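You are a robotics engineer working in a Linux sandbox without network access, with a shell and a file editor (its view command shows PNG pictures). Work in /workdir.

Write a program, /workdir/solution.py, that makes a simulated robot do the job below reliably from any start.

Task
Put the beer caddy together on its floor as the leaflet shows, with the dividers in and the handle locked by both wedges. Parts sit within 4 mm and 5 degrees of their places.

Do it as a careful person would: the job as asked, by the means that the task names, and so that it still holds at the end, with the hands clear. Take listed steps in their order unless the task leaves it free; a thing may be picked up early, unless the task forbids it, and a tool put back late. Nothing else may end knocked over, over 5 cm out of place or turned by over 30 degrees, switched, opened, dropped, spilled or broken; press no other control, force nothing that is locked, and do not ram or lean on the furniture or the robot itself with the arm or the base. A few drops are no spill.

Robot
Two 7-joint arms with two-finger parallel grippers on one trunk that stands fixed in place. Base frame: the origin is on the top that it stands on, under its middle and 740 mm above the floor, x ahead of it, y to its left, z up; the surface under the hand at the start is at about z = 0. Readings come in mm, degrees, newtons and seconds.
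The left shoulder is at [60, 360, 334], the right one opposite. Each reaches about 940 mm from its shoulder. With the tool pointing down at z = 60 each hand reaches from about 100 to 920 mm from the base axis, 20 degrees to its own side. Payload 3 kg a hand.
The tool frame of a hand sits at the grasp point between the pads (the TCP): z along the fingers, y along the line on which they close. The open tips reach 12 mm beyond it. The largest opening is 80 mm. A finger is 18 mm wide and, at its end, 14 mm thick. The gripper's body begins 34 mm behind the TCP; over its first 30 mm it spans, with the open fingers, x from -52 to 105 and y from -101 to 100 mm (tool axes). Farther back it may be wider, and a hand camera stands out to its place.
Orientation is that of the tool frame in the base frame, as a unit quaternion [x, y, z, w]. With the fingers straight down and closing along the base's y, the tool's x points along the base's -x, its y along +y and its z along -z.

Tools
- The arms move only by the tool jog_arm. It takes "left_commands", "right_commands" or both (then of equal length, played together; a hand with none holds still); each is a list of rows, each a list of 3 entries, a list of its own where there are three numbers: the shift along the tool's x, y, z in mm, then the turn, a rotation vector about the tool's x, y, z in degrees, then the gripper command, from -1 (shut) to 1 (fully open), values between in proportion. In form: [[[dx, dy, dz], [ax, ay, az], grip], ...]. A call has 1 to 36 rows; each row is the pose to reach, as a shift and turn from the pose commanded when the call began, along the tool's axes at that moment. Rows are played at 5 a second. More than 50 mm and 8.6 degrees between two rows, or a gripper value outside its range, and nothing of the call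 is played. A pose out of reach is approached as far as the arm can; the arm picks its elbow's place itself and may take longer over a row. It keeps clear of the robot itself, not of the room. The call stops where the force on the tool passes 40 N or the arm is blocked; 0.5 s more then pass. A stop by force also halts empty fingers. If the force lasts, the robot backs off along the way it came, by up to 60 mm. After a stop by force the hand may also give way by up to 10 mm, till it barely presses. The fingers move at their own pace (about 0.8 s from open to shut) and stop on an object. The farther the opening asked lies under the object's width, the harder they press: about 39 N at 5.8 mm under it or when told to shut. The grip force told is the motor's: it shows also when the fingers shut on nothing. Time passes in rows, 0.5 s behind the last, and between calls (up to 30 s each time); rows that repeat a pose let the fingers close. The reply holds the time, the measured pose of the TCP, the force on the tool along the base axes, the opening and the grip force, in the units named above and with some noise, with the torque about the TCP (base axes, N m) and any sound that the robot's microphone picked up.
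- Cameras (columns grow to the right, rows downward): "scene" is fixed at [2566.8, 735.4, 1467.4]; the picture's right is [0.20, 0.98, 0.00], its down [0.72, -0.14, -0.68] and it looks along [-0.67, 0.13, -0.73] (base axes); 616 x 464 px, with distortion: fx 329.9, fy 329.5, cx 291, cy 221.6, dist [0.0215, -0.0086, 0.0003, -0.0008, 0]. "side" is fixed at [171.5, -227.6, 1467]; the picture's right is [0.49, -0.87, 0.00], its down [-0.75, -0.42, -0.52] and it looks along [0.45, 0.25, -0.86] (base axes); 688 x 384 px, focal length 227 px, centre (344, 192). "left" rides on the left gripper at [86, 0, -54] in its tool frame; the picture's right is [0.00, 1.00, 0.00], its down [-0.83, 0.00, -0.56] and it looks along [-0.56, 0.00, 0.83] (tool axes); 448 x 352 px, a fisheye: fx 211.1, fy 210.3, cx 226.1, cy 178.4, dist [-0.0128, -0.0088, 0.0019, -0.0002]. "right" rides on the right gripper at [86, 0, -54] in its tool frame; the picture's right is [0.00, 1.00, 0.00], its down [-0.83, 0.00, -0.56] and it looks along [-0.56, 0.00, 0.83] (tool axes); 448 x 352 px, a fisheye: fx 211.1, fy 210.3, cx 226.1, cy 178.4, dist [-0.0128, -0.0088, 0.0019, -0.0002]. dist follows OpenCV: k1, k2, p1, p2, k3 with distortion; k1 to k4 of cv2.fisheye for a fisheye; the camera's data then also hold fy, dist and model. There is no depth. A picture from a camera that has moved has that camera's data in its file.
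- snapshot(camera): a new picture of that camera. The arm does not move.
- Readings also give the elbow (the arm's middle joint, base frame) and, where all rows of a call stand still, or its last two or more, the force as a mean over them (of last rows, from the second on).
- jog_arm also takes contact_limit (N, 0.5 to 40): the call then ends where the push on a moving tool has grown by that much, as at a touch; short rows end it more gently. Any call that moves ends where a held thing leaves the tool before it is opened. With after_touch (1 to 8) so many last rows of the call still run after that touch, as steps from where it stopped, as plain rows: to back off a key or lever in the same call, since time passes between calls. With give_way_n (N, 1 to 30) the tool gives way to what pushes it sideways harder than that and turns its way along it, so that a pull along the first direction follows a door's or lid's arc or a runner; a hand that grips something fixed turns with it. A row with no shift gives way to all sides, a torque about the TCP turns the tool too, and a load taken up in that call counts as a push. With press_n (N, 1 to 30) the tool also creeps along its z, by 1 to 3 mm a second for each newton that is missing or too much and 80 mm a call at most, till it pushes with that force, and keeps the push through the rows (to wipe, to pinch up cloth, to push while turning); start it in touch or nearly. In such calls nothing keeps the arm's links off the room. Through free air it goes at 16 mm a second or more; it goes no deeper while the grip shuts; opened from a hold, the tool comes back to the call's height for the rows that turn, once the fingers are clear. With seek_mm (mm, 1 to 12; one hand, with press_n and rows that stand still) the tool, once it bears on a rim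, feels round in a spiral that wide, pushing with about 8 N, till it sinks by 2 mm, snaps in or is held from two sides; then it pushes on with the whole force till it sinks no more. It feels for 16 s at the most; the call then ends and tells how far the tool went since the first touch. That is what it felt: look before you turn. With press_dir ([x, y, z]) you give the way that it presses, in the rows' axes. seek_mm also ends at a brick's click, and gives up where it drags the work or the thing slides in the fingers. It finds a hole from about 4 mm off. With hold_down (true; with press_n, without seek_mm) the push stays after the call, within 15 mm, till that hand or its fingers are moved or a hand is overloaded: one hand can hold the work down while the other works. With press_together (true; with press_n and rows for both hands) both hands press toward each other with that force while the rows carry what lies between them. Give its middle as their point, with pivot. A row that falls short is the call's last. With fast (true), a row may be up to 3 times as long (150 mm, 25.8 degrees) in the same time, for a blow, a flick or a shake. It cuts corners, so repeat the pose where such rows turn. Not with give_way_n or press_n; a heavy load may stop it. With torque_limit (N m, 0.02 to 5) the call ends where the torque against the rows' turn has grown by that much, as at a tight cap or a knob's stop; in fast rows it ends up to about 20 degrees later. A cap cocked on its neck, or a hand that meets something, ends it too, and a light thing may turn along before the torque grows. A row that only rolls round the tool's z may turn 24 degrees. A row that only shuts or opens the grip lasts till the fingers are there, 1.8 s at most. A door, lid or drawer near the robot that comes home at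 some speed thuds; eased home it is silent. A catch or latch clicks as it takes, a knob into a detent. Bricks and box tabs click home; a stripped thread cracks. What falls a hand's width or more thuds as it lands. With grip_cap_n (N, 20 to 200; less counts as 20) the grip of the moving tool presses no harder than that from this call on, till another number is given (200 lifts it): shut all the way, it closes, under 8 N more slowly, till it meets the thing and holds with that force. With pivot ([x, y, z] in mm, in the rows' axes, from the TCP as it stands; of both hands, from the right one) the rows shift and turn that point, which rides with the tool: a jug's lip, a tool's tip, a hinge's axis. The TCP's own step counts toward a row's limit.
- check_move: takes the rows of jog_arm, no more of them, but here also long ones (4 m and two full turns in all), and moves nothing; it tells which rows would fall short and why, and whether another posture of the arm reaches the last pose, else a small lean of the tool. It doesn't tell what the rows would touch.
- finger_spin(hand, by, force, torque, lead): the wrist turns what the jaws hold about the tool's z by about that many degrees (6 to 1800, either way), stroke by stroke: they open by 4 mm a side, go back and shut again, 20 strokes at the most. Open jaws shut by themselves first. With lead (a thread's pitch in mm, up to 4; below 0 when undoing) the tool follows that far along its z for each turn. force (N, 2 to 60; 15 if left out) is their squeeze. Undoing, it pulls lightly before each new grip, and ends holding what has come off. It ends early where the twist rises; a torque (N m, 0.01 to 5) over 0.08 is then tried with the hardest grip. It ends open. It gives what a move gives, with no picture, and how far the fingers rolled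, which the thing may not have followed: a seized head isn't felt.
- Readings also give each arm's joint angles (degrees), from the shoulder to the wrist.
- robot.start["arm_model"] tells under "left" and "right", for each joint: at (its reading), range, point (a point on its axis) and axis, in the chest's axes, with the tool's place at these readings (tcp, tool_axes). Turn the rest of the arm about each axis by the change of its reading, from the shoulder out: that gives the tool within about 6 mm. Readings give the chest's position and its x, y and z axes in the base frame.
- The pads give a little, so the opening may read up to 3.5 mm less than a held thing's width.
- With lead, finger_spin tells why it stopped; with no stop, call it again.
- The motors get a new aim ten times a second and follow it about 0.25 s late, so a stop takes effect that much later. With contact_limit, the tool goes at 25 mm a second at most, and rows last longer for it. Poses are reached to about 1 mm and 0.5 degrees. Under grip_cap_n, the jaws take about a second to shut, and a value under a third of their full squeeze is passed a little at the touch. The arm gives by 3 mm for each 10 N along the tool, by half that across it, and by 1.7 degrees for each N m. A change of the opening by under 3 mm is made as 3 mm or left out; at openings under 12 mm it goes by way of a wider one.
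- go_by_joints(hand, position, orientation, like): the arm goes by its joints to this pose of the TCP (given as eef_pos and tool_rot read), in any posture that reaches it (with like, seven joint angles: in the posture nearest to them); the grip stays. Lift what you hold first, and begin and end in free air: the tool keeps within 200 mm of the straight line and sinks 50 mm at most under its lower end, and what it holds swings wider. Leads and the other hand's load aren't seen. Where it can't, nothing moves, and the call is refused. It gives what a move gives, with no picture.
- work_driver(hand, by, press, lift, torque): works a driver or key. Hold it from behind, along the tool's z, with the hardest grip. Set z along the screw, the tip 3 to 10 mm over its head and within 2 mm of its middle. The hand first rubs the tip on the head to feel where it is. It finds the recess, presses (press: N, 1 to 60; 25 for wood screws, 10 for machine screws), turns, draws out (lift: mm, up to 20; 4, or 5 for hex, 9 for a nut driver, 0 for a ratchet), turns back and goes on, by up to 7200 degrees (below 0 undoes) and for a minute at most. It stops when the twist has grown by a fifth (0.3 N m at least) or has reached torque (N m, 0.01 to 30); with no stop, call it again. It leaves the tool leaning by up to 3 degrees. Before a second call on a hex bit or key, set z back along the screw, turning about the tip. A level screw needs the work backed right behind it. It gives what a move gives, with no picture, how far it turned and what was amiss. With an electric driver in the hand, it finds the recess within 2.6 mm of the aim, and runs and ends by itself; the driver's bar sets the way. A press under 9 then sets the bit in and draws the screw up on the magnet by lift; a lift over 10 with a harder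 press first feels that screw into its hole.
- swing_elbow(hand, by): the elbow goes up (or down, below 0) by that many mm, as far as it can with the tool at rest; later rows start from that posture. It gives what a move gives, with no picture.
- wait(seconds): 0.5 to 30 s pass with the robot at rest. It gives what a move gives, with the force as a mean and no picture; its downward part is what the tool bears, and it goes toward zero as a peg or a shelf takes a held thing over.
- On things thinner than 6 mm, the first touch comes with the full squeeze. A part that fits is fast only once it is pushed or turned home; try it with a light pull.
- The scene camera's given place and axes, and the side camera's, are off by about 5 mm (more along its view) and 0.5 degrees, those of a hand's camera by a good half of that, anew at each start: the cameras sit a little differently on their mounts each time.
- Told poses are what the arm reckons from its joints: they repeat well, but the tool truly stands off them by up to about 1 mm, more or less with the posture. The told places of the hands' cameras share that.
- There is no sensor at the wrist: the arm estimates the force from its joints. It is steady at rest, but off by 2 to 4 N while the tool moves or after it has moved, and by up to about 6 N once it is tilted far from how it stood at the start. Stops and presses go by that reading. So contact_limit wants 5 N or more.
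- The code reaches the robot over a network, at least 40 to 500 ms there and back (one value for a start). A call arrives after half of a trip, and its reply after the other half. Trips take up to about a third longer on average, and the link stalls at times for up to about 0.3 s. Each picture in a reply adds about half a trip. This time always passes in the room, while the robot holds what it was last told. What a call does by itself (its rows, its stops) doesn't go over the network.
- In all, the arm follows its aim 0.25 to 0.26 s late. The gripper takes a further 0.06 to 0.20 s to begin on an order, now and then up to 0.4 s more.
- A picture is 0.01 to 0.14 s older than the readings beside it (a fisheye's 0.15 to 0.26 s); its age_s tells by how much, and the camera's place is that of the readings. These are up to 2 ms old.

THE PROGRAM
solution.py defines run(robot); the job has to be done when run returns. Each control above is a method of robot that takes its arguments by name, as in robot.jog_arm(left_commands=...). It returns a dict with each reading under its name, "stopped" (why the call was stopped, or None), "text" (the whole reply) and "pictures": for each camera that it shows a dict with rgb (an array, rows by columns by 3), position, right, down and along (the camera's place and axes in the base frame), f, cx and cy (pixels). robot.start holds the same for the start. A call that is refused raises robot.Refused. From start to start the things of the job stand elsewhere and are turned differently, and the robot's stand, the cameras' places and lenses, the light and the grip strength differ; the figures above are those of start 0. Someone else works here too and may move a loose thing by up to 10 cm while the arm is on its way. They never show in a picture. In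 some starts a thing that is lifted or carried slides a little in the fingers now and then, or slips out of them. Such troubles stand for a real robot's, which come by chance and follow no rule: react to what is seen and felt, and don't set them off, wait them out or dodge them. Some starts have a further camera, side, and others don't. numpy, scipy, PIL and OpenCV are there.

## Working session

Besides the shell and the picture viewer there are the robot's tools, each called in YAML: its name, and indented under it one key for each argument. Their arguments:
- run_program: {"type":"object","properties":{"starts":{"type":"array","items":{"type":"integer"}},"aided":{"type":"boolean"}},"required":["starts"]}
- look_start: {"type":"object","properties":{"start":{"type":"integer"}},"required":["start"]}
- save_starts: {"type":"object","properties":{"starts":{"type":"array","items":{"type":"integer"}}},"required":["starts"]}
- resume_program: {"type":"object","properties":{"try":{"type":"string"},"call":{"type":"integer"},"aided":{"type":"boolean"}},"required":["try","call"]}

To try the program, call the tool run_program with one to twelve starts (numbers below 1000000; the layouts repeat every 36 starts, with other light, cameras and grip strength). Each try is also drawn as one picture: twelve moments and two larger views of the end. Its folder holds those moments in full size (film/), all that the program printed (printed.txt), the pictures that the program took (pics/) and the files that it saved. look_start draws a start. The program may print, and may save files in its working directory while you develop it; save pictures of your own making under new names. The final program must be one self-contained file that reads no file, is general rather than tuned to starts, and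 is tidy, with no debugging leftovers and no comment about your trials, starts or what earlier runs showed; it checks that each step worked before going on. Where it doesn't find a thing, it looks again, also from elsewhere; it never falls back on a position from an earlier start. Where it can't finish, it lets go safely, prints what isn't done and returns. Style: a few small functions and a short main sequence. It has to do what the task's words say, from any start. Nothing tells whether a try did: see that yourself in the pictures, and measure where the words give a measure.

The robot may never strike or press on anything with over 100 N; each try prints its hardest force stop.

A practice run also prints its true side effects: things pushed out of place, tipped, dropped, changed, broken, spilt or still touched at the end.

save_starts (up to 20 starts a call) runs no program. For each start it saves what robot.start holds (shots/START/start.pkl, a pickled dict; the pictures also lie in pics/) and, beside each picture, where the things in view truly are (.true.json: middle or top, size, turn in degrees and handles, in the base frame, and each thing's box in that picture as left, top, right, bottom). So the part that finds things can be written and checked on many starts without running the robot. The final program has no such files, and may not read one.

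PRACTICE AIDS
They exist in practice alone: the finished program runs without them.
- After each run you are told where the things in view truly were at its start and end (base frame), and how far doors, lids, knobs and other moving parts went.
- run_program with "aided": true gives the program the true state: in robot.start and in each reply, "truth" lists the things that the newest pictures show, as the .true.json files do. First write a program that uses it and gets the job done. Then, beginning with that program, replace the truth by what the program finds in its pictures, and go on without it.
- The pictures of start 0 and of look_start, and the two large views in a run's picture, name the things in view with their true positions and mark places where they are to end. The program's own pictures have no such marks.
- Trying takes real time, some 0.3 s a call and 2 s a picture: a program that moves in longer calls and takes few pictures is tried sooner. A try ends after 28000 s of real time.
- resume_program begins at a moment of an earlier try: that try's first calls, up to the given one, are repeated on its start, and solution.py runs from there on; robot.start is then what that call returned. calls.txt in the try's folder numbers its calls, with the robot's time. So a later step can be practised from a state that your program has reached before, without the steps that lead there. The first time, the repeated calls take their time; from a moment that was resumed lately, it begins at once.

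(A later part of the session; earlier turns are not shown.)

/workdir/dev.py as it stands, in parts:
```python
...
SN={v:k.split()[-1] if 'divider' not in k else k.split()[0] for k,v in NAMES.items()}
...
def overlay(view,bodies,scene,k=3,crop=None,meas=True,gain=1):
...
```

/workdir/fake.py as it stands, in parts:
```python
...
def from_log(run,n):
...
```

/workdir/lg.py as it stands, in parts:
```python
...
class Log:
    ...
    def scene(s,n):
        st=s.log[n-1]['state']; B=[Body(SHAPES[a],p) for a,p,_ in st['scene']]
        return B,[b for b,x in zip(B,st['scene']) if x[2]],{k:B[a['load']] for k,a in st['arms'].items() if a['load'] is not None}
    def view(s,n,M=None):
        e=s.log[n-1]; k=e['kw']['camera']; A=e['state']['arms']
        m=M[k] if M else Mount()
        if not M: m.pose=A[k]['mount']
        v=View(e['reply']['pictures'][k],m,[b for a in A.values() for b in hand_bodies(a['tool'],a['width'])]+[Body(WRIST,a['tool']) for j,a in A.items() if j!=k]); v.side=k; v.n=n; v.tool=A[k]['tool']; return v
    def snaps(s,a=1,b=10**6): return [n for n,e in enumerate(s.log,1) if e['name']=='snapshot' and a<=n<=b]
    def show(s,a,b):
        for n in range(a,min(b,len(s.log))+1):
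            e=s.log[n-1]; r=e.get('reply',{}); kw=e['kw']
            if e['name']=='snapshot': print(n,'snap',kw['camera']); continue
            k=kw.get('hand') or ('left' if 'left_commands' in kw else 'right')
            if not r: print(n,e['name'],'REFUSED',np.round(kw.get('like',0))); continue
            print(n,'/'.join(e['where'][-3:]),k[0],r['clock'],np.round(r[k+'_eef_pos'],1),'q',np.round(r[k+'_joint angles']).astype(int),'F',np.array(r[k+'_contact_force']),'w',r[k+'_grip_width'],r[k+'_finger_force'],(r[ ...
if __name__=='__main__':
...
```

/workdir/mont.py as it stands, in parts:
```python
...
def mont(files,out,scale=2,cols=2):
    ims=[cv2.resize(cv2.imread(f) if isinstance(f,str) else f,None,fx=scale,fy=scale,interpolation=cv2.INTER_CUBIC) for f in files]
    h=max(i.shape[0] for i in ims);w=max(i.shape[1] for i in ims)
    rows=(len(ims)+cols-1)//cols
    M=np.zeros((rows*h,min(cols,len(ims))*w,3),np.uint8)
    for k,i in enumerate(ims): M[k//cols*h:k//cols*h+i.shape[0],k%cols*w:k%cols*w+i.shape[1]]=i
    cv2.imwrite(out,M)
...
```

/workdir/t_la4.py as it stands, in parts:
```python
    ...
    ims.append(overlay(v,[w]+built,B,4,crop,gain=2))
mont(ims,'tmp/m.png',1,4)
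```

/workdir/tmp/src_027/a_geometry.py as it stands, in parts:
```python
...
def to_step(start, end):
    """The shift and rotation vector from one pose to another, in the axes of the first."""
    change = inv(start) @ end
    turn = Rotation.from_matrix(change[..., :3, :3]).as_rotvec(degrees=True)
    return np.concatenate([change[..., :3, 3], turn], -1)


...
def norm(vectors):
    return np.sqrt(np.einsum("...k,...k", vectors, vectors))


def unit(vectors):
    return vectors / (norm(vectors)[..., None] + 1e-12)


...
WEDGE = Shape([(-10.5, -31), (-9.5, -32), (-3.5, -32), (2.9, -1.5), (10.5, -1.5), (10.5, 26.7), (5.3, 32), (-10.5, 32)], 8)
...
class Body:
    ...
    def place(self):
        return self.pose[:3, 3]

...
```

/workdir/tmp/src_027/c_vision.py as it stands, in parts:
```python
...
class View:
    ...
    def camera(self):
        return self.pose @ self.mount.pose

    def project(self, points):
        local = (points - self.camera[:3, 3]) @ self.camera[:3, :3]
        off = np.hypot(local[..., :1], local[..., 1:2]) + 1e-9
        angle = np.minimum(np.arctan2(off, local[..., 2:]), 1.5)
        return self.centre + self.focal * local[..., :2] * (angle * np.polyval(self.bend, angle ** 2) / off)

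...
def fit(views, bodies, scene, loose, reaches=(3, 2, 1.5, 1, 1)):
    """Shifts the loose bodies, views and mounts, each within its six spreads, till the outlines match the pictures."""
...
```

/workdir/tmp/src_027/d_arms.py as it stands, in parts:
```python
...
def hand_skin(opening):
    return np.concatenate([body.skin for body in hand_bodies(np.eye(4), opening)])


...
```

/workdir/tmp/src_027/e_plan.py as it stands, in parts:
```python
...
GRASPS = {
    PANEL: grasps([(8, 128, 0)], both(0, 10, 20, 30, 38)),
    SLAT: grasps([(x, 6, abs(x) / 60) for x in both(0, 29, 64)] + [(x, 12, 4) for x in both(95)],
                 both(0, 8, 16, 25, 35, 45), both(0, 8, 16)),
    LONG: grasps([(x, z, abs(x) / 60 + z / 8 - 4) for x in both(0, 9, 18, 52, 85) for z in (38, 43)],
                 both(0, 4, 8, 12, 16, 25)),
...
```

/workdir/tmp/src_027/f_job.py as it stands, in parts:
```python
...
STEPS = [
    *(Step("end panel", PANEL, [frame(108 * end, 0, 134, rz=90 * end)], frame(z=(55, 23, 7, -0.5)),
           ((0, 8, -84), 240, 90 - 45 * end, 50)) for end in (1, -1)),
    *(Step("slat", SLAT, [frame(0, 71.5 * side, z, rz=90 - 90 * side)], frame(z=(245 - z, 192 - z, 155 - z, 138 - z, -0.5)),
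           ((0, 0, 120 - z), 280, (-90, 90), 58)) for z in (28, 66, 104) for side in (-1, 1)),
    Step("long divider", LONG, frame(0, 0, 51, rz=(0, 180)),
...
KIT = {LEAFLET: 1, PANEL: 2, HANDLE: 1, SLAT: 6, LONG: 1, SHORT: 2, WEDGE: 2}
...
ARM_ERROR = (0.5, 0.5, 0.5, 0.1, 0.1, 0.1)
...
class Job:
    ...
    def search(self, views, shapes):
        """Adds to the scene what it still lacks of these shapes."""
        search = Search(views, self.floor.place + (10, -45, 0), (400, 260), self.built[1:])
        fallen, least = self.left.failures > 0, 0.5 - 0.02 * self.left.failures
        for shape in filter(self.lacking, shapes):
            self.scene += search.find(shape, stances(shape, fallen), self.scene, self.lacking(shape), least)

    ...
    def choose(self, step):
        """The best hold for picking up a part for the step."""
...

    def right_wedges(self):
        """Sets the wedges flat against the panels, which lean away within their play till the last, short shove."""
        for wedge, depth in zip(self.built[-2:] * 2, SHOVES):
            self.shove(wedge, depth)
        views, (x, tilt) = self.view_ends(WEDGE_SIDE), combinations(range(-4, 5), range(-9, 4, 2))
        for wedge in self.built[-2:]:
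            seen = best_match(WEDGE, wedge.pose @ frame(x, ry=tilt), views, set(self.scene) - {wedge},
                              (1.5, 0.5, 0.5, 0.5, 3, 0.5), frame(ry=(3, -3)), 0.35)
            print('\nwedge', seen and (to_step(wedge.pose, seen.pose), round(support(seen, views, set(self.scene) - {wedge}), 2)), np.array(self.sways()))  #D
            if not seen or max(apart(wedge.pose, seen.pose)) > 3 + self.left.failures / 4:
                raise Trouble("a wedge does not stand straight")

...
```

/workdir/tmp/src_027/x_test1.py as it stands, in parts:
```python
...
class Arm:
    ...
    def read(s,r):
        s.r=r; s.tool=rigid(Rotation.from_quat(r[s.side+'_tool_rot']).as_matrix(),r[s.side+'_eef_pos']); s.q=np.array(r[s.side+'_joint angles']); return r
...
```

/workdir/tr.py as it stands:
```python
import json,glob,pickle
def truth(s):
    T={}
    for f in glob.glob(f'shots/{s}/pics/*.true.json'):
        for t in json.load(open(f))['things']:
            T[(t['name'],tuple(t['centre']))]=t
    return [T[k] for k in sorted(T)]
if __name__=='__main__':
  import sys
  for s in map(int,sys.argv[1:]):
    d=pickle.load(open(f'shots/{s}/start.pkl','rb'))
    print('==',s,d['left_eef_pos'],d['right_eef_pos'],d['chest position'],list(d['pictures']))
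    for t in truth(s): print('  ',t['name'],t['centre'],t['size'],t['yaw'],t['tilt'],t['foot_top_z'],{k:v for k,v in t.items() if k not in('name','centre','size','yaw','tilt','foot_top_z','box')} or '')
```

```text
truly, at the start (base frame, mm): end panel middle [850.0, -350.0, 145.0], turned 90.0 degrees; side slat middle [820.0, -160.0, 23.0], turned -90.0 degrees; side slat middle [782.0, -160.0, 23.0], turned -90.0 degrees; side slat middle [744.0, -160.0, 23.0], turned -90.0 degrees; short divider middle [875.0, -180.0, 49.0], turned -90.0 degrees; walnut wedge middle [730.0, -335.0, 36.0], turned 0.0 degrees; end panel middle [270.0, -350.0, 145.0], turned 90.0 degrees; side slat middle [376.0, -160.0, 23.0], turned -90.0 degrees; side slat middle [338.0, -160.0, 23.0], turned -90.0 degrees; side slat middle [300.0, -160.0, 23.0], turned -90.0 degrees; short divider middle [921.0, -180.0, 49.0], turned -90.0 degrees; walnut wedge middle [390.0, -335.0, 36.0], turned -180.0 degrees; long divider middle [225.0, -170.0, 52.0], turned -90.0 degrees; handle bar middle [560.0, -61.0, 9.0], turned 161.0 degrees; caddy leaflet middle [581.0, -478.0, 133.0], turned 177.0 degrees; caddy floor middle [560.0, -215.0, 9.0], turned 180.0 degrees
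truly, at the end (base frame, mm): end panel middle [668.0, -215.0, 143.0], turned 180.0 degrees; side slat middle [561.0, -143.0, 113.0], turned 180.0 degrees; side slat middle [561.0, -143.0, 75.0], turned 180.0 degrees; side slat middle [561.0, -286.0, 75.0], turned 0.0 degrees; short divider middle [595.0, -215.0, 63.0], turned -90.0 degrees; walnut wedge middle [434.0, -215.0, 262.0], turned 180.0 degrees; end panel middle [452.0, -215.0, 143.0], turned 0.0 degrees; side slat middle [561.0, -144.0, 37.0], turned 180.0 degrees; side slat middle [561.0, -287.0, 37.0], turned 180.0 degrees; side slat middle [561.0, -287.0, 113.0], turned 180.0 degrees; short divider middle [526.0, -215.0, 63.0], turned -90.0 degrees; walnut wedge middle [433.0, -240.0, 22.0], turned -180.0 degrees; long divider middle [561.0, -215.0, 60.0], turned 180.0 degrees; handle bar middle [560.0, -215.0, 252.0], turned 0.0 degrees
 0.4  0.2 -0.1  0.2  0.1]
in hand 0.76 [ 0.1  0.2 -0.0 -0.0  0.0  0.0] 0.0
stop [ 2.0  0.0 22.0] nudge [0.0 0.0 0.0] [ 1.2  0.9 -0.5] lag 0.2 sway [-1.1 -0.6] off [-0.2  0.6  0.2 -0.1  0.2  0.1]
placed [ 0.3 -0.1  0.1  0.8 -2.6 -0.3] 0.73 [-0.6 -0.6]
  #803 stopped in row 14 (right hand): the force on the tool changed by as much as was asked; the commanded pose now lies on the row's line, as far along as the tool got
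pressed [1.2 0.6 1.8] -0.2
== step 13 wedge call 805 clock 1383.8 cpu 215
centre -0.2 [0.0 0.0]
Setback: no wedge is in sight.
[0.25, 0.21, 0.19] [0.2, 0.18, 0.17] centre 0.0 [0.0 0.6]
Setback: no wedge is in sight.
[0.2, 0.19, 0.18] [0.19, 0.19, 0.19] centre 0.4 [0.0 0.6]
Setback: no wedge is in sight.
[0.23, 0.17, 0.14] [0.2, 0.09, 0.09] centre 0.5 [0.0 0.6]
Setback: no wedge is in sight.
[0.23, 0.2, 0.15] [0.19, 0.19, 0.15] centre 0.0 [-0.6  0.0]
Setback: no wedge is in sight.
Stopped because no wedge is in sight. Not done: wedge, setting the wedges straight.
cpu 246 
------------------------------------------------------------------------------------------------------------------------------------------------------------------------------------------------------------------------------------------------------------------------------------------------------------------------------------------------------------------------------------------------------------------------------------------------------------------------------------------------------------------------------------------------------------------------------------------------------------------------------------------------------------------------------------------------------------------------------------------------------------------------------------------------------------------------------------------------------------------------------------------------------------------------------------------------------------------------------------------------------------------------------------------------------------------------------------------------------------------------------------------------------------------------------------------------------------------------------------------------------------------------------------------------------------------------------------------------------------------------------------------------------------------------------------------------------------------------------------------------------------------------------------------------------------

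start 65: the program ran to its end; ended at 1375 s after 835 calls; force stops 0; side effects: none; picture: runs/027_start65/film.png
truly, at the start (base frame, mm): end panel middle [850.0, -300.0, 145.0], turned 90.0 degrees; side slat middle [820.0, -110.0, 23.0], turned -90.0 degrees; side slat middle [782.0, -110.0, 23.0], turned -90.0 degrees; side slat middle [744.0, -110.0, 23.0], turned -90.0 degrees; short divider middle [875.0, -130.0, 49.0], turned -90.0 degrees; walnut wedge middle [730.0, -285.0, 36.0], turned 0.0 degrees; end panel middle [270.0, -300.0, 145.0], turned 90.0 degrees; side slat middle [376.0, -110.0, 23.0], turned -90.0 degrees; side slat middle [338.0, -110.0, 23.0], turned -90.0 degrees; side slat middle [262.0, -90.0, 19.0], turned -91.0 degrees; short divider middle [921.0, -130.0, 49.0], turned -90.0 degrees; walnut wedge middle [389.0, -285.0, 36.0], turned 180.0 degrees; long divider middle [225.0, -120.0, 52.0], turned -90.0 degrees; handle bar middle [543.0, -23.0, 9.0], turned -174.0 degrees; caddy leaflet middle [579.0, -432.0, 133.0], turned -178.0 degrees; caddy floor middle [560.0, -165.0, 9.0], turned 180.0 degrees
truly, at the end (base frame, mm): end panel middle [668.0, -165.0, 143.0], turned 180.0 degrees; side slat middle [560.0, -94.0, 113.0], turned 0.0 degrees; side slat middle [560.0, -236.0, 113.0], turned 0.0 degrees; side slat middle [559.0, -236.0, 75.0], turned 180.0 degrees; short divider middle [594.0, -165.0, 63.0], turned -90.0 degrees; walnut wedge middle [685.0, -165.0, 262.0], turned 0.0 degrees; end panel middle [452.0, -165.0, 143.0], turned 0.0 degrees; side slat middle [559.0, -93.0, 37.0], turned 180.0 degrees; side slat middle [559.0, -236.0, 37.0], turned 180.0 degrees; side slat middle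 [560.0, -93.0, 75.0], turned 180.0 degrees; short divider middle [526.0, -165.0, 63.0], turned -90.0 degrees; walnut wedge middle [435.0, -165.0, 263.0], turned -180.0 degrees; long divider middle [560.0, -165.0, 60.0], turned 180.0 degrees; handle bar middle [559.0, -165.0, 252.0], turned -180.0 degrees
[] pick right [ 731.0 -285.1   36.2] moved [ 0.6  0.0  0.0  0.0 -0.0  1.2]
width 20.5 force [ 1.1 -1.0 -1.0]
in hand 0.8 [1.0 0.1 0.6 0.7 0.0 0.0] 0.21
[0.61, 0.52, 0.48] in hand 0.71 [ 0.1  0.1 -0.3  0.0  0.0 -0.0] 0.02
stop [ 3.0  0.0 35.0] nudge [0.0 0.0 0.0] [ 3.6 -1.6 -1.1] lag -0.2 sway [0.6 0.0] off [ 0.2 -0.3 -0.3 -0.0  0.2  0.0]
[0.48, 0.4, 0.24] in hand 0.61 [-0.0 -0.1 -0.1  0.0 -0.0  0.0] 0.06
stop [ 2.0  0.0 22.0] nudge [0.0 0.0 0.0] [ 2.7 -1.5 -1.1] lag 0.3 sway [ 0.6 -0.6] off [0.6 0.1 0.3 0.0 0.2 0.0]
placed [ 1.0 -0.1 -0.3 -0.0 -0.9 -0.2] 0.43 [0.0 0.0]
pressed [ 2.3 -1.0 11.6] 0.4
shoved left [-3.6 -1.2 -1.8] [ 0.8 -0.1  0.1 -0.2 -0.1  0.1]
shoved right [4.2 0.6 0.7] [-0.3 -0.7 -0.6  0.0  0.2 -0.0]
shoved left [-1.1 -1.6 -0.4] [ 0.3 -0.1  0.2  0.0 -0.1  0.1]
[0.67, 0.65, 0.65] 
wedge (array([-0.4,  0.7, -0.1, -0.1, -0.3, -0.1]), np.float64(0.67)) [-0.6  0.0]
[0.73, 0.73, 0.71] 
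wedge (array([ 0.3, -0.0, -0.3, -0.0, -1.3, -0.1]), np.float64(0.73)) [-0.6  0.0]
cpu 255 
------------------------------------------------------------------------------------------------------------------------------------------------------------------------------------------------------------------------------------------------------------------------------------------------------------------------------------------------------------------------------------------------------------------------------------------------------------------------------------------------------------------------------------------------------------------------------------------------------------------------------------------------------------------------------------------------------------------------------------------------------------------------------------------------------------------------------------------------------------------------------------------------------------------------------------------------------------------------------------------------------------------------------------------------------------------------------------------------------------------------------------------------------------------------------------------------------------------------------------------------------------------------------------------------------------------------------------------------------------------------------------------------------------------------------------------------------------------------------------------------------------------------------------------------------------
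```

```bash
cd /workdir; for d in runs/027_*; do echo $d $(stat -c %y $d/printed.txt | cut -c12-19) $(ls $d | tr '\n' ' '); done; tail -c 300 runs/027_start53/printed.txt; tail -3 runs/027_start53/calls.txt; ls -la runs/027_start52/log.pkl; free -m; cat t_fake.py | head -40
```

```text
runs/027_start52 00:30:59 calls.txt film film.png log.pkl pics printed.txt solution.py
runs/027_start53 00:13:59 calls.txt film film.png pics printed.txt solution.py
runs/027_start55 00:10:49 calls.txt film film.png pics printed.txt solution.py
runs/027_start56 00:15:20 calls.txt film film.png pics printed.txt solution.py
runs/027_start57 00:31:50 calls.txt film film.png log.pkl pics printed.txt solution.py
runs/027_start58 00:37:09 calls.txt film film.png log.pkl pics printed.txt solution.py
runs/027_start59 00:33:17 calls.txt film film.png log.pkl pics printed.txt solution.py
runs/027_start60 00:27:23 calls.txt film film.png log.pkl pics printed.txt solution.py
runs/027_start61 00:32:10 calls.txt film film.png log.pkl pics printed.txt solution.py
runs/027_start63 00:34:19 calls.txt film film.png log.pkl pics printed.txt solution.py
runs/027_start64 00:37:12 calls.txt film film.png log.pkl pics printed.txt solution.py
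runs/027_start65 00:32:31 calls.txt film film.png log.pkl pics printed.txt solution.py
3  0.0 -0.1 -0.1 -0.1  0.0]
in hand 0.75 [ 0.1  0.7 -0.3 -0.0  0.1 -0.1] 0.0
stop [ 0.0  0.0 -0.5] nudge [0.0 0.0 0.0] [0.2 1.6 1.8] lag 0.6 sway [ 0.0 -1.1] off [ 0.3  0.7  0.4 -0.1  0.1  0.1]
placed [ 0.1  0.2 -0.3 -0.2  0.1  0.1] 0.75 [0.0 0.6]
== step 8 long divider call 477 clock 750.0 cpu 122
470 750.0 s wait
471 750.0 s snapshot
472 750.2 s snapshot
-rw-r--r-- 1 agent agent 99906647 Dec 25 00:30 runs/027_start52/log.pkl
               total        used        free      shared  buff/cache   available
Mem:            3984         379        3244          13         604        3605
Swap:              0           0           0
from fake import *
import dev,traceback,os
def desc(h):
    g=h.grasp; back=-g[:3,2]
    return f'{h.arm.side[0]} c{h.cost:.1f} u{g[0,3]:.0f} lean{np.degrees(np.arcsin(h.pose[:2,:3]@back)).round()} cam{(h.pose[:2,:3]@g[:3,0]).round()}'
dev.Arm.look=dev.Arm.settle=lambda s:None; dev.Job.check=lambda s,p,w:setattr(p.part,"pose",s.seat(p)) or 0; dev.settle_on=lambda b,p,*a:setattr(b,'pose',p[0]); _pr=Job.press; Job.press=lambda s,p:_pr(s,p) or True; dev.fit=lambda *a,**k:None; dev.support=lambda *a:1; dev.best_match=lambda sh,p,*a:Body(sh,p[len(p)//2]); dev.Job.look_again=lambda s:None; dev.Job.measure=lambda *a,**k:None; dev.print=lambda *a,**k:print(*a) if a[0]=='TROUBLE' else None
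Job.retry=lambda s,a,*d:a(*d)
_p,_i=Job.pick,Job.insert
def pick(s,h): print('   pick',h.part.place[:2],desc(h),end=' | '); return _p(s,h)
def ins(s,h,st): print('put',desc(h),end=' | '); return _i(s,h,st)
Job.pick,Job.insert=pick,ins
_f=Arm.face
def face(s,pose,target,*a,**k):
    _f(s,pose,target,*a,**k); d=(s.tool@CAMERA_IN_TOOL)[:3,3]-pose[:3]@(*target,1); print(f'eye {norm(d):.0f} az{np.degrees(np.arctan2(d[1],d[0])):.0f} sl{np.degrees(np.arccos(unit(d)[2])):.0f}',end=' | ')
Arm.face=face
_r=Arm.route
def route(s,g,m=25):
    r=_r(s,g,m)
    if not len(r) and m==25: print('noroute',end=' ')
    if 0: Q=np.array([s.joints,g]); print('\n   noroute',s.side,s.room(Q),Q.round().tolist(),s.chain.forward(Q)[0][:,:3,3].round().tolist())
    return r
Arm.route=route
_t=Arm.travel
def trav(s,g,*a):
    try: _t(s,g,*a)
    except Trouble:
        Q=np.array([s.joints,g]); print('\n   room',s.room(Q),len(s.stations(Q)),Q.round(),s.chain.forward(Q)[0][:,:3,3].round(),'other',s.other.tool[:3,3].round()); raise
Arm.travel=trav
for n in map(int,sys.argv[1:]):
    R=Fake(n); J=Job(R); J.scene+=true_bodies(truth(n)); J.floor=[b for b in J.scene if b.shape is FLOOR][0]; J.built.append(J.floor)
    if not any(b.shape is LEAFLET for b in J.scene): J.scene.append(Body(LEAFLET,frame(598,J.floor.place[1]-247,138,rx=30.2)))
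    print('=====',n)
    for a in J.arms: a.move(frame(z=max(450-a.aim[2,3],0))@a.aim,stride=40)
    J.right.park(); J.left.park()
    for k,st in [(-1,LAY_READY)]+list(enumerate(STEPS)):
        if 'NOSLAT' in os.environ and st.shape is SLAT:
            p=next(b for b in J.scene if b.shape is SLAT and b not in J.built); p.pose=J.floor.pose@st.goals[0]; J.built.append(p); continue
        t0=time.time(); print(k,st.name,end='')
        try: J.mount(st)
        except Trouble as e:
```

```bash
cd /workdir && cat > t_mem.py <<'E'
import resource,tracemalloc
from fake import *
print('base MB',resource.getrusage(0).ru_maxrss//1024)
from lg import Log
run='027_start52'; L=Log(run); marks={k:v[0] for k,v in L.marks.items()}
for k in (0,2,8,9,11,12):
    J,_=from_log(run,marks[k]+4); del _
    tracemalloc.start(); t=time.time(); J.choose(STEPS[k]); print(k,STEPS[k].name,tracemalloc.get_traced_memory()[1]>>20,'MB',round(time.time()-t,1)); tracemalloc.stop()
J,_=from_log(run,marks[-1]); V=[L.view(n) for n in L.snaps(1,marks[-1])]; J.scene[:]=[J.floor]
tracemalloc.start(); t=time.time(); J.search(V,KIT); print('search',[x>>20 for x in tracemalloc.get_traced_memory()],'MB',round(time.time()-t,1)); tracemalloc.stop()
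print(len(hand_skin(40)),{SN[k]:len(v[0]) for k,v in GRASPS.items()})
E
python t_mem.py; python dg.py '027_start6[04]'; python dg.py '027_start5[89]'; python dg.py '027_start61'
```

```text
base MB 150
0 end panel 36 MB 1.4
2 slat 259 MB 9.0
8 long divider 865 MB 19.9
9 short divider 215 MB 4.1
11 handle 255 MB 5.3
12 wedge 64 MB 0.9
[0.77, 0.77, 0.77] [0.65, 0.65, 0.65] [0.54, 0.53, 0.53] [0.63, 0.63, 0.62] [0.8, 0.78, 0.78] [0.75, 0.75, 0.74] [0.74, 0.73, 0.73] [0.73, 0.73, 0.73] [0.63, 0.63, 0.63] [0.78, 0.77, 0.77] [0.46, 0.44, 0.44] [0.6, 0.6, 0.59] [0.67, 0.66, 0.64] [0.52, 0.52, 0.49] [0.52, 0.5, 0.49] search [59, 761] MB 124.6
832 {'panel': 18, 'slat': 770, 'long': 396, 'short': 572, 'bar': 216, 'wedge': 32}
027_start60 [2@143] #178t [3@187] RRRR [4@252] RR [5@312] R [7@425] #435 stopped (left hand): the held thing left the tool; the commanded pose  !!the part slipped out of the fingers. RRR [8@528] placed0.53[0,-2,3,1,0,0] [10@613] #623 stopped (right hand): the held thing left the tool; the commanded pose !!the part slipped out of the fingers. !!no short divider is in sight. !!no short divider is in sight. !!no short divider is in sight. !!no short divider is in sight. !!Stopped because no short divider is in s
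027_start64 [3@186] RRRR [4@251] R [5@309] RR [9@527] hand0.69[-7,1,-22,0,3,0] [10@574] hand0.74[2,0,3,0,-4,0] [11@629] RR lag-0.2sw[9, 9] lag-0.1sw[10, 9] lag1.4sw[9, 0] lag-0.1sw[9, -1] [12@680] centre 1.1 [3.9 1.1] slid [-2.6 -1.1 0.9] 0.0 centre 0.1 [-0.6 0.6] #712 heard: thud stopped (left hand): the held thing left the tool; the com !!the part slipped out of the fingers. placed0.73[0,0,0,1,-3,0] #803t pressed [1.2 0.6 1.8] -0.2 [13@805] centre -0.2 [0.0 0.0] !!no wedge is in sight. !!no wedge is in sight. !!no wedge is in sight. !!no wedge is in sight. !!no wedge is in sight. !!Stopped because no wedge is in sight. No
027_start58 [3@188] RRR [4@251] RR #302t [5@311] R [12@668] centre 0.7 [-0.6 1.1] #708t pressed [-1.8 0.5 0.0] 0.2 [13@710] centre 1.1 [-0.6 1.7] placed0.7[1,0,0,0,-4,0] #750t pressed [1.9 1.0 4.6] 0.1 wedge (array([-0.4, 0.2, -0.3, -0.1, -1.3, -0.0]), np.float64(0.78)) [-1.1 0.6] wedge (array([ 0.3, -0.1, 0.0, -0.1, -3.0, -0.1]), np.float64(0.8)) [-1.1 0.6] !!a wedge does not stand straight. wedge (array([ 1.6, -0.0, 0.5, -0.0, -4.4, -0.1]), np.float64(0.65)) [-1.1 0.6] !!a wedge does not stand straight. wedge None [-0.6 0.0] !!a wedge does not stand straight. wedge (array([-0.7, 0.2, -0.3, -0.1, -1.7, 0.0]), np.float64(0.59)) [-1.1 1.1] wedge (array([ 0.1, -0.1, -0.3, -0.0, -2.5, -0.0]), np.float64(0.73)) [-1.1 1.1]
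027_start59 [3@188] RRRR [4@253] RRR [5@315] R [11@624] lag0.1sw[10, 10] lag0.0sw[10, 8] lag-0.6sw[10, 1] lag-0.0sw[10, 8] [12@672] centre 0.6 [6.1 0.6] slid [ 0.0 -0.2 -1.4] 0.0 centre 0.9 [1.1 0.0] #728t pressed [0.9 1.3 1.9] -0.3 [13@730] centre 0.8 [ 0.6 -0.6] #770t pressed [ 0.1 -0.2 2.5] 0.1 wedge (array([-0.2, -0.5, -0.1, 0.2, -0.6, -0.1]), np.float64(0.75)) [-0.6 0.0] wedge (array([-2.5, 0.3, -0.2, -0.1, 3.5, 0.0]), np.float64(0.69)) [-0.6 0.0] !!a wedge does not stand straight. wedge (array([-0.1, -0.2, 0.4, -0.1, -1.3, 0.0]), np.float64(0.6)) [-0.6 0.0] wedge (array([ 0.3, 0.0, -0.2, 0.0, -2.3, -0.0]), np.float64(0.76)) [-0.6 0.0]
027_start61 [2@143] hand0.66[-1,0,0,0,-15,0] lag29.2 !!the part does not go in. RR #233t [3@242] RRR [4@304] RRR [5@366] R [11@674] lag0.2sw[9, 9] lag0.5sw[9, -1] lag0.1sw[10, 0] [12@721] centre -0.1 [ 1.1 -4.4] slid [-1.0 -1.4 0.4] 0.0 centre -1.3 [-0.6 -5.5] slid [-1.0 -1.5 2.1] 0.0 centre -0.2 [-0.6 0.0] #793t pressed [-1.3 -2.0 2.9] 0.1 [13@795] centre -0.3 [-1.1 0.0] placed0.66[1,0,0,-1,-3,0] #834t pressed [1.5 0.6 1.9] -1.2 wedge (array([ 0.5, 0.5, -0.3, -0.1, -2.1, -0.2]), np.float64(0.87)) [-1.1 0.0] wedge (array([-0.5, 0.3, -0.4, -0.1, -1.4, -0.1]), np.float64(0.78)) [-1.1 0.0]
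```

```bash
cd /workdir && cat > t_slip.py <<'E'
from lg import *
import re
for d in sorted(glob.glob('runs/0[12]*')):
    try: t=open(d+'/printed.txt').read()
    except: continue
    if 'left the tool' not in t: continue
    try: L=Log(d[5:])
    except: print(d,'nolog'); continue
    for n,e in enumerate(L.log,1):
        r=e.get('reply',{})
        if 'left the tool' in (r.get('stopped') or r.get('text','')):
            k=e['kw'].get('hand') or ('left' if 'left_commands' in e['kw'] else 'right'); st=e['state']; a=st['arms'][k]
            if a['load'] is None: print(d[5:],n,'noload'); continue
            m=max(j for j in range(1,n) if 'grab' in L.log[j-1]['where']); g=L.log[m-1]['reply']
            print(d[5:],n,st['scene'][a['load']][0],e['where'][-4:],'dt',round(r['clock']-g['clock'],1),'from',np.round(g[k+'_eef_pos']),'by',np.round(np.subtract(r[k+'_eef_pos'],g[k+'_eef_pos'])),'w',g[k+'_grip_width'],'FAIL' if 'Stopped b' in t else 'ok')
E
python t_slip.py | tr -d "'" | sed 's/\.\([] ]\)/\1/g; s/  */ /g'; ls -d runs/01[2-9]* runs/02* | wc -l; python lg.py 027_start60 618 624; python lg.py 027_start64 707 713
```

```text
013_start0 398 SLAT [mount, pick, move, jog] dt 2.3 from [744 -16 36] by [-0 0 41] w 8.5 ok
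014_start2 88 PANEL [mount, pick, move, jog] dt 1.7 from [ 278 -299 274] by [ 0 -1 33] w 11.8 ok
015_start4 94 PANEL [mount, pick, move, jog] dt 1.9 from [ 279 -299 274] by [ 0 0 34] w 12.0 ok
017_start10 115 PANEL [place, pick, move, jog] dt 2.3 from [ 278 -299 274] by [ 0 0 50] w 12.0 FAIL
017_start12 431 SLAT [place, pick, move, jog] dt 1.7 from [ 820 -206 36] by [ 0 -1 37] w 8.6 FAIL
017_start12 698 SLAT [travel, go, swing, go_by_joints] dt 83.0 from [ 820 -210 36] by [-292 56 476] w 8.6 FAIL
017_start15 292 SLAT [place, pick, move, jog] dt 1.9 from [744 -14 36] by [ 0 0 43] w 8.6 FAIL
017_start15 386 SLAT [place, pick, move, jog] dt 2.0 from [782 -15 35] by [ 0 0 45] w 8.6 FAIL
017_start15 425 SLAT [place, pick, move, jog] dt 1.9 from [781 -14 35] by [ 0 -0 39] w 9.0 FAIL
019_start22 60 HANDLE [place, pick, move, jog] dt 1.8 from [582 -31 15] by [-0 -0 39] w 19.5 FAIL
019_start22 432 SLAT [travel, go, swing, go_by_joints] dt 5.7 from [ 819 -206 36] by [-11 26 115] w 8.6 FAIL
019_start54 641 SLAT [place, pick, move, jog] dt 1.9 from [ 819 -117 36] by [-0 0 42] w 8.4 FAIL
020_start23 770 WEDGE [insert, advance, move, jog] dt 78.1 from [ 390 -285 61] by [ 43 119 272] w 20.7 FAIL
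020_start27 616 SHORT [place, pick, move, jog] dt 1.7 from [ 919 -183 86] by [ 2 -1 34] w 13.9 ok
020_start27 880 WEDGE [place, pick, move, jog] dt 2.0 from [ 730 -285 62] by [-1 0 39] w 20.5 ok
020_start30 442 SLAT [travel, go, swing, go_by_joints] dt 5.6 from [ 253 -237 32] by [ 35 -23 105] w 8.5 ok
021_start23 620 SHORT [place, pick, move, jog] dt 2.9 from [ 921 -185 86] by [ 2 -0 49] w 16.8 FAIL
022_start40 577 SHORT [place, pick, move, jog] dt 1.6 from [ 916 -186 86] by [ 3 0 28] w 14.0 ok
025_start46 526 LONG [place, pick, move, jog] dt 2.2 from [ 226 -120 94] by [-0 -1 48] w 4.7 FAIL
026_start46 635 HANDLE [place, pick, move, jog] dt 1.5 from [422 32 16] by [-0 0 26] w 19.5 ok
027_start57 60 HANDLE [place, pick, move, jog] dt 1.8 from [525 -15 15] by [ 0 0 33] w 19.6 ok
027_start60 435 SLAT [travel, go, swing, go_by_joints] dt 4.9 from [ 253 -239 31] by [ 68 -40 160] w 8.4 FAIL
027_start60 623 SHORT [travel, go, swing, go_by_joints] dt 7.3 from [ 917 -183 82] by [-12 32 117] w 16.4 FAIL
027_start64 712 WEDGE [travel, go, swing, go_by_joints] dt 5.8 from [ 390 -336 53] by [ 34 115 304] w 20.5 FAIL
74
618 grab/move/jog r 1012.9 [ 894.7 -222.4  119.9] q [  -5   63   18   64   48   35 -140] F [ 0.5 -3.7 -0.2] w 37.6 0.1 
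619 grab/move/jog r 1016.0 [ 919.7 -184.4   81.4] q [   1   78   15   41   43   38 -132] F [ 1.5 -3.4 -0.9] w 37.6 0.0 
620 fingers/move/jog r 1017.0 [ 917.  -183.4   82.2] q [   1   78   14   42   43   40 -130] F [-11.5  -2.5   4.2] w 16.4 39.0 
621 pick/move/jog r 1019.4 [ 920.  -184.2  130.8] q [   0   70   15   49   43   38 -130] F [ 0.6 -2.8 -0.5] w 4.8 39.1 
622 go/swing/go_by_joints l 1022.8 [453.9 359.  819.2] q [  1 -40   0 105   0  60 -45] F [ 1.   1.2 -3.6] w 79.6 0.0 
623 go/swing/go_by_joints r 1024.3 [ 905.5 -151.9  198.9] q [   2   61   15   57   41   39 -126] F [ 0.9 -1.4  5.2] w 0.0 30.1 stopped (right hand): the held thing lef
624 fingers/move/jog l 1025.8 [453.1 360.4 819.4] q [  1 -40   0 105   0  60 -45] F [ 1.2  0.1 -3.4] w 79.6 0.0 
707 grab/move/jog l 1217.1 [ 390.8 -340.2  112.9] q [ 68  62  -6  54   3  69 -29] F [-2.3 -1.2  0.4] w 34.0 0.1 
708 grab/move/jog l 1220.2 [ 390.3 -335.7   52.6] q [ 68  66  -5  54   3  63 -29] F [ 0.2 -1.4  1.9] w 34.0 0.0 
709 fingers/move/jog l 1221.5 [ 390.3 -335.8   52.8] q [ 68  66  -5  54   3  63 -29] F [-0.1 -1.3  1.8] w 20.5 34.7 
710 pick/move/jog l 1224.0 [ 390.3 -335.5  102.6] q [ 68  61  -5  56   2  66 -29] F [-0.9 -0.3 -1.6] w 20.5 35.2 
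711 go/swing/go_by_joints l 1225.9 [ 292.6 -308.2  419.3] q [ 52  30  20  67   6  82 -25] F [-1.2  0.1  0.1] w 20.5 35.0 
712 go/swing/go_by_joints l 1227.3 [ 424.7 -220.9  357.2] q [ 52  27   9  76  -4  80 -30] F [-0.2  0.1 -0.8] w 0.0 27.2 stopped (left hand): the held thing left
713 fingers/move/jog l 1228.6 [ 424.  -222.1  356.9] q [ 52  28   9  76  -4  80 -30] F [-0.4  0.3 -0.6] w 25.1 0.1 
```

```bash
cd /workdir && cat > t_wf2.py <<'E'
from lg import *
import io,contextlib
ims=[]
for run in sys.argv[1:]:
    L=Log(run); ns=[n for n in L.snaps() if {'show','right_wedges'}&set(L.log[n-1]['where'])][::2]
    for n in ns:
        V=[L.view(n),L.view(n+1)]; B,built,_=L.scene(n+2); H=L.log[n+1]['state']['homes']
        W=[b for b in built if b.shape is WEDGE]; W.sort(key=lambda b:b.place[0])
        for w in W: w.pose=H[B.index(w)]
        fit(V,built,B,{v:ARM_ERROR for v in V},(3,2,1.5,1))
        for v,w in zip(V,W):
            d=v.camera[:3,3]-w.place; print(run,n,v.side,round(norm(d)),'az',round(np.degrees(np.arctan2(d[1],d[0]))),'sl',round(np.degrees(np.arccos(unit(d)[2]))),to_step(v.told,v.pose).round(1))
            S=44; c=v.project(w.place).astype(int).clip(S,(448-S,352-S)); crop=(c[0]-S,c[1]-S,c[0]+S,c[1]+S)
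            ims+=[overlay(v,[w],B,3,crop,gain=1.3)]
mont(ims,'tmp/m.png',1,4)
E
python t_wf2.py 027_start58 027_start59
```

```text
027_start58 780 left 175 az 99 sl 70 [ 0.1 -0.5 -0.2  0.  -0.1 -0.1]
027_start58 780 right 170 az -81 sl 68 [-0.1  0.  -0.3  0.1 -0.  -0.1]
027_start58 834 left 175 az 119 sl 70 [ 0.  -0.5 -0.1  0.   0.  -0.1]
027_start58 834 right 168 az -101 sl 68 [ 0.4 -0.2  0.2  0.1 -0.1 -0.2]
027_start58 892 left 176 az 79 sl 70 [ 0.3 -0.9 -0.2 -0.1 -0.1 -0.1]
027_start58 892 right 170 az -101 sl 68 [ 0.2 -0.3 -0.5  0.  -0.2 -0.1]
027_start58 951 left 150 az 99 sl 70 [ 0.5 -0.5 -0.2 -0.  -0.1 -0.2]
027_start58 951 right 170 az -81 sl 68 [ 0.3 -0.2 -0.2  0.1 -0.1 -0.1]
027_start59 800 left 168 az 99 sl 70 [-0.1 -0.4 -0.8  0.   0.1 -0.1]
027_start59 800 right 179 az -79 sl 69 [-0.7  0.  -0.3 -0.   0.2  0.1]
027_start59 855 left 168 az 120 sl 70 [-0.2 -0.3 -0.3  0.   0.1 -0.1]
027_start59 855 right 178 az -99 sl 69 [-0.2  0.  -0.6 -0.   0.1  0.1]
```

```bash
cd /workdir && wc -l src/* && cat src/e_plan.py
```

```text
  246 src/a_geometry.py
   90 src/b_kinematics.py
  296 src/c_vision.py
  264 src/d_arms.py
  154 src/e_plan.py
  496 src/f_job.py
   17 src/g_main.py
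   48 src/x_dev.py
   49 src/x_test1.py
 1660 total


# ---------------------------------------------------------------- grasps

def grasps(places, tilts, rolls=(0,), turn=0, stance=frame()):
    """Tool poses on a part and their costs, from places (x, z, cost) and tilts in and out of the part's plane."""
    rows = [(*place, *rest) for place, *rest in product(places, tilts, rolls, (0, 180))]
    x, z, cost, tilt, roll, side = np.array(rows).T
    poses = inv(stance) @ frame(x, 0, z, rx=roll, rz=turn) @ frame(ry=tilt) @ frame(rx=180, rz=side)
    return poses, cost + (tilt / 40) ** 2 + np.abs(roll) / 3


def joined(*choices):
    return [np.concatenate(part) for part in zip(*choices)]


def both(*values):
    return [sign * value for value in values for sign in ((1, -1) if value else (1,))]


# To carry a part.
GRASPS = {
    PANEL: grasps([(8, 128, 0)], both(0, 10, 20, 30, 38)),
    SLAT: grasps([(x, 6, abs(x) / 60) for x in both(0, 29, 64)] + [(x, 12, 4) for x in both(95)],
                 both(0, 8, 16, 25, 35, 45), both(0, 8, 16)),
    LONG: grasps([(x, z, abs(x) / 60 + z / 8 - 4) for x in both(0, 9, 18, 52, 85) for z in (38, 43)],
                 both(0, 4, 8, 12, 16, 25)),
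    SHORT: grasps([(x, 32, 0) for x in both(54)], both(0, 10, 20, 28, 34, 40), both(0, 6, 12, 18, 23, 28, 33)),
    HANDLE: grasps([(x, z, z / 4 + abs(x) / 100) for x in both(20, 105, 129) for z in (6, 10)], both(0, 15, 25, 35, 45)),
    WEDGE: joined(grasps([(0, 17, 0)], both(0, 4, 8, 12, 16, 19, 22, 26), turn=90),
                  grasps([(-5.5, 19, 0)], [0], stance=frame(rx=180))),
}
# To push it down with the shut fingers.
PRESSES = {
    PANEL: grasps([(2, 159, 0)], both(0, 10)),
    SLAT: grasps([(x, 31, abs(x) / 10) for x in both(0, 25)], both(0, 10, 16)),
    LONG: grasps([(x, 65, abs(x) / 10) for x in both(0, 9, 18)], both(0, 4, 8, 12)),
    SHORT: grasps([(x, 62, abs(x) / 10) for x in both(0, 12)], both(0, 10), both(0, 8, 16), turn=90),
    WEDGE: grasps([(1, 49, 0)], both(0, 10), both(0, 8), turn=90),
}
# To shove a wedge, to slide the handle, to pick up a slat that lies flat.
BESIDE = grasps([(22.8, 14.5, 0)], [8], both(0, 8, 16))
MIDDLE = grasps([(x, 6, 0) for x in both(20)], both(0, 15))
FALLEN = grasps([(x, z, z / 4 + abs(x) / 60) for x in both(0, 35, 65, 96) for z in (5, 9, 12)],
                both(0, 15, 30, 45), stance=frame(rx=90))
SPARE = {PANEL: 38, SLAT: 13, LONG: 43, SHORT: 33, HANDLE: 8, WEDGE: 13}  # the opening beyond a part's width
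BACK = frame(z=-60)
LIFT = frame(z=50)
Hold = namedtuple("Hold", "cost arm part pose grasp joints")


def width(shape, grasp):
    return np.abs(nearest_axis(grasp[:3, 1])) @ (shape.high - shape.low)


def gape(shape, grasp):
    """The opening with which the fingers come to a part and leave it."""
    return width(shape, grasp) + SPARE[shape]


def square(grasps):
    return np.abs(grasps[:, :3, 1]).max(1) > 0.9999


def squared(grasp):
    """The grasp once the pads have turned the part flat between them."""
    closing = grasp[:3, 1]
    return rigid(Rotation.align_vectors([nearest_axis(closing)], [closing])[0].as_matrix() @ grasp[:3, :3], grasp[:3, 3])


def way_back(stops):
    """The axis of the goal that points to where the part comes from."""
    return nearest_axis(stops[0, :3, 3])


def holds(arm, part, pose, stops=None, choice=None, shut=False):
    """The grasps, best first, with which the arm can lift the part from the pose, or bring it there by way of the stops."""
    poses, costs = choice or GRASPS[part.shape]
    if stops is None:
        tools = np.stack([pose @ poses @ BACK, pose @ poses, LIFT @ pose @ poses], 1)
    else:
        tools = pose @ stops[[0, -2, -1]] @ poses[:, None]
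        behind = poses[:, :3, 3] @ way_back(stops) > (part.shape.skin @ way_back(stops)).max() - 40
        in_sight = arm.sign * tools[:, 0, 1, 2] < (0.45 if choice else 0.3)
        costs = np.where(behind & in_sight & (square(poses) | bool(choice)), costs, np.inf)
    skin = hand_skin(0 if shut else gape(part.shape, poses[0]))
    bodies = [body for body in arm.scene if body is not part]
    points = placed(tools[:, 1 if stops is None else 2], skin)
    gap = np.minimum(gaps(placed(poses, skin), [Body(part.shape, np.eye(4))]), bounds(points, bodies))
    free = np.isfinite(costs) & (gap > 0.5)
    index, joints = arm.chain.postures(tools[free, 0], both(0, 20, 45, 70))
    index, chain = np.flatnonzero(free)[index], joints[:, None]
    for k in (1, 2):
        joints, solved = arm.chain.solve(tools[index, k], chain[:, -1])
        index, chain = index[solved], np.concatenate([chain, joints[:, None]], 1)[solved]
    balls = arm.chain.balls(chain.reshape(-1, 7))
    room = clearance(placed(tools[index].reshape(-1, 4, 4), skin[skin[:, 2] < -20]), *balls, bodies)
    room = np.minimum(room, arm.other.chain.distance(PARKED[:1], *balls) - 8).reshape(-1, 3).min(1)
    costs = arm.varied(costs)[index] + arm.chain.strain(chain.reshape(-1, 7)).reshape(-1, 3).max(1) + 12 / room.clip(0.1)
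    best = {}
    for k in np.argsort(costs):
        if room[k] > 2:
            best.setdefault(index[k], Hold(costs[k], arm, part, pose, poses[index[k]], chain[k]))
    return list(best.values())


def as_held(arm):
    """The grasps that equal the one with which the arm holds its load; a wedge in the very fingertips tilts too easily."""
    poses = arm.load.shape.twins @ inv(arm.grip)
    return poses, np.where((poses[:, 2, 3] > 30) & (arm.load.shape is WEDGE), np.inf, 0)


def side_by_side(shape, grasp, others, margin=8):
    """Which of the other grasps leave room beside a hand that holds the part with the first one."""
    hand = hand_bodies(grasp, gape(shape, grasp)) + [Body(WRIST, grasp)]
    return gaps(placed(others, np.r_[hand_skin(gape(shape, grasp)), WRIST.skin]), hand) > margin


def next_grasps(arm, grasp, puts):
    """What the other hand is to grip next, None for nothing, so that this grasp leads to one of the puts; cheapest first."""
    found = []
    for put in puts[:16]:
        shape = put.part.shape
        wanted = shape.twins @ put.grasp
        if put.arm is not arm:
            found += [(put.cost + 2, other) for other in wanted[side_by_side(shape, grasp, wanted)]]
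        elif (np.add(*apart(grasp, wanted)) < 3).any():
            found.append((put.cost, None))
    for put in [] if found else puts[:3]:
        poses, costs = GRASPS[shape]
        poses = (HALF_TURNS[:, None] @ poses[square(poses) & (costs < 4)]).reshape(-1, 4, 4)
        poses = thinned(poses[shape.distance(poses[:, :3, 3]) < 0], 60)
        poses = poses[side_by_side(shape, grasp, poses)]
        for wanted in shape.twins @ put.grasp:
            found += [(put.cost + 6, other) for other in poses[side_by_side(shape, wanted, poses)]]
    return sorted(found, key=lambda choice: choice[0])


def meetings(giver, grasp, centre):
    """Postures of both arms, the best first, in which the other hand can go for the giver's load with that grasp."""
    taker = giver.other
    heading, dip, spin = combinations((-50, -25, 0, 25), (0, 20, 40, 60), range(0, 360, 45))
    parts = frame(rz=taker.sign * (90 + heading)) @ frame(ry=90 + dip) @ frame(rz=spin) @ giver.grip
    parts[:, :3, 3] = centre
    givers, first = giver.chain.postures(parts @ inv(giver.grip))
    takers, second = taker.chain.postures(parts @ grasp)
    backed, solved = taker.chain.solve(parts[takers] @ grasp @ BACK, second)
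    bodies = [body for body in giver.scene if body is not giver.load]
    solved &= clearance(*taker.extent(backed), bodies) > MARGIN
    costs = giver.varied(giver.chain.strain(first))[:, None] + taker.chain.strain(second) + taker.chain.strain(backed)
    pairs = np.argwhere((givers[:, None] == takers) & solved & (clearance(*giver.extent(first), bodies) > MARGIN)[:, None])
    for i, j in sorted(pairs, key=lambda pair: costs[tuple(pair)]):
        if taker.elbow_room(np.array([second[j], backed[j]]), first[[i]]).min() > 8:
            yield first[i], backed[j]
```

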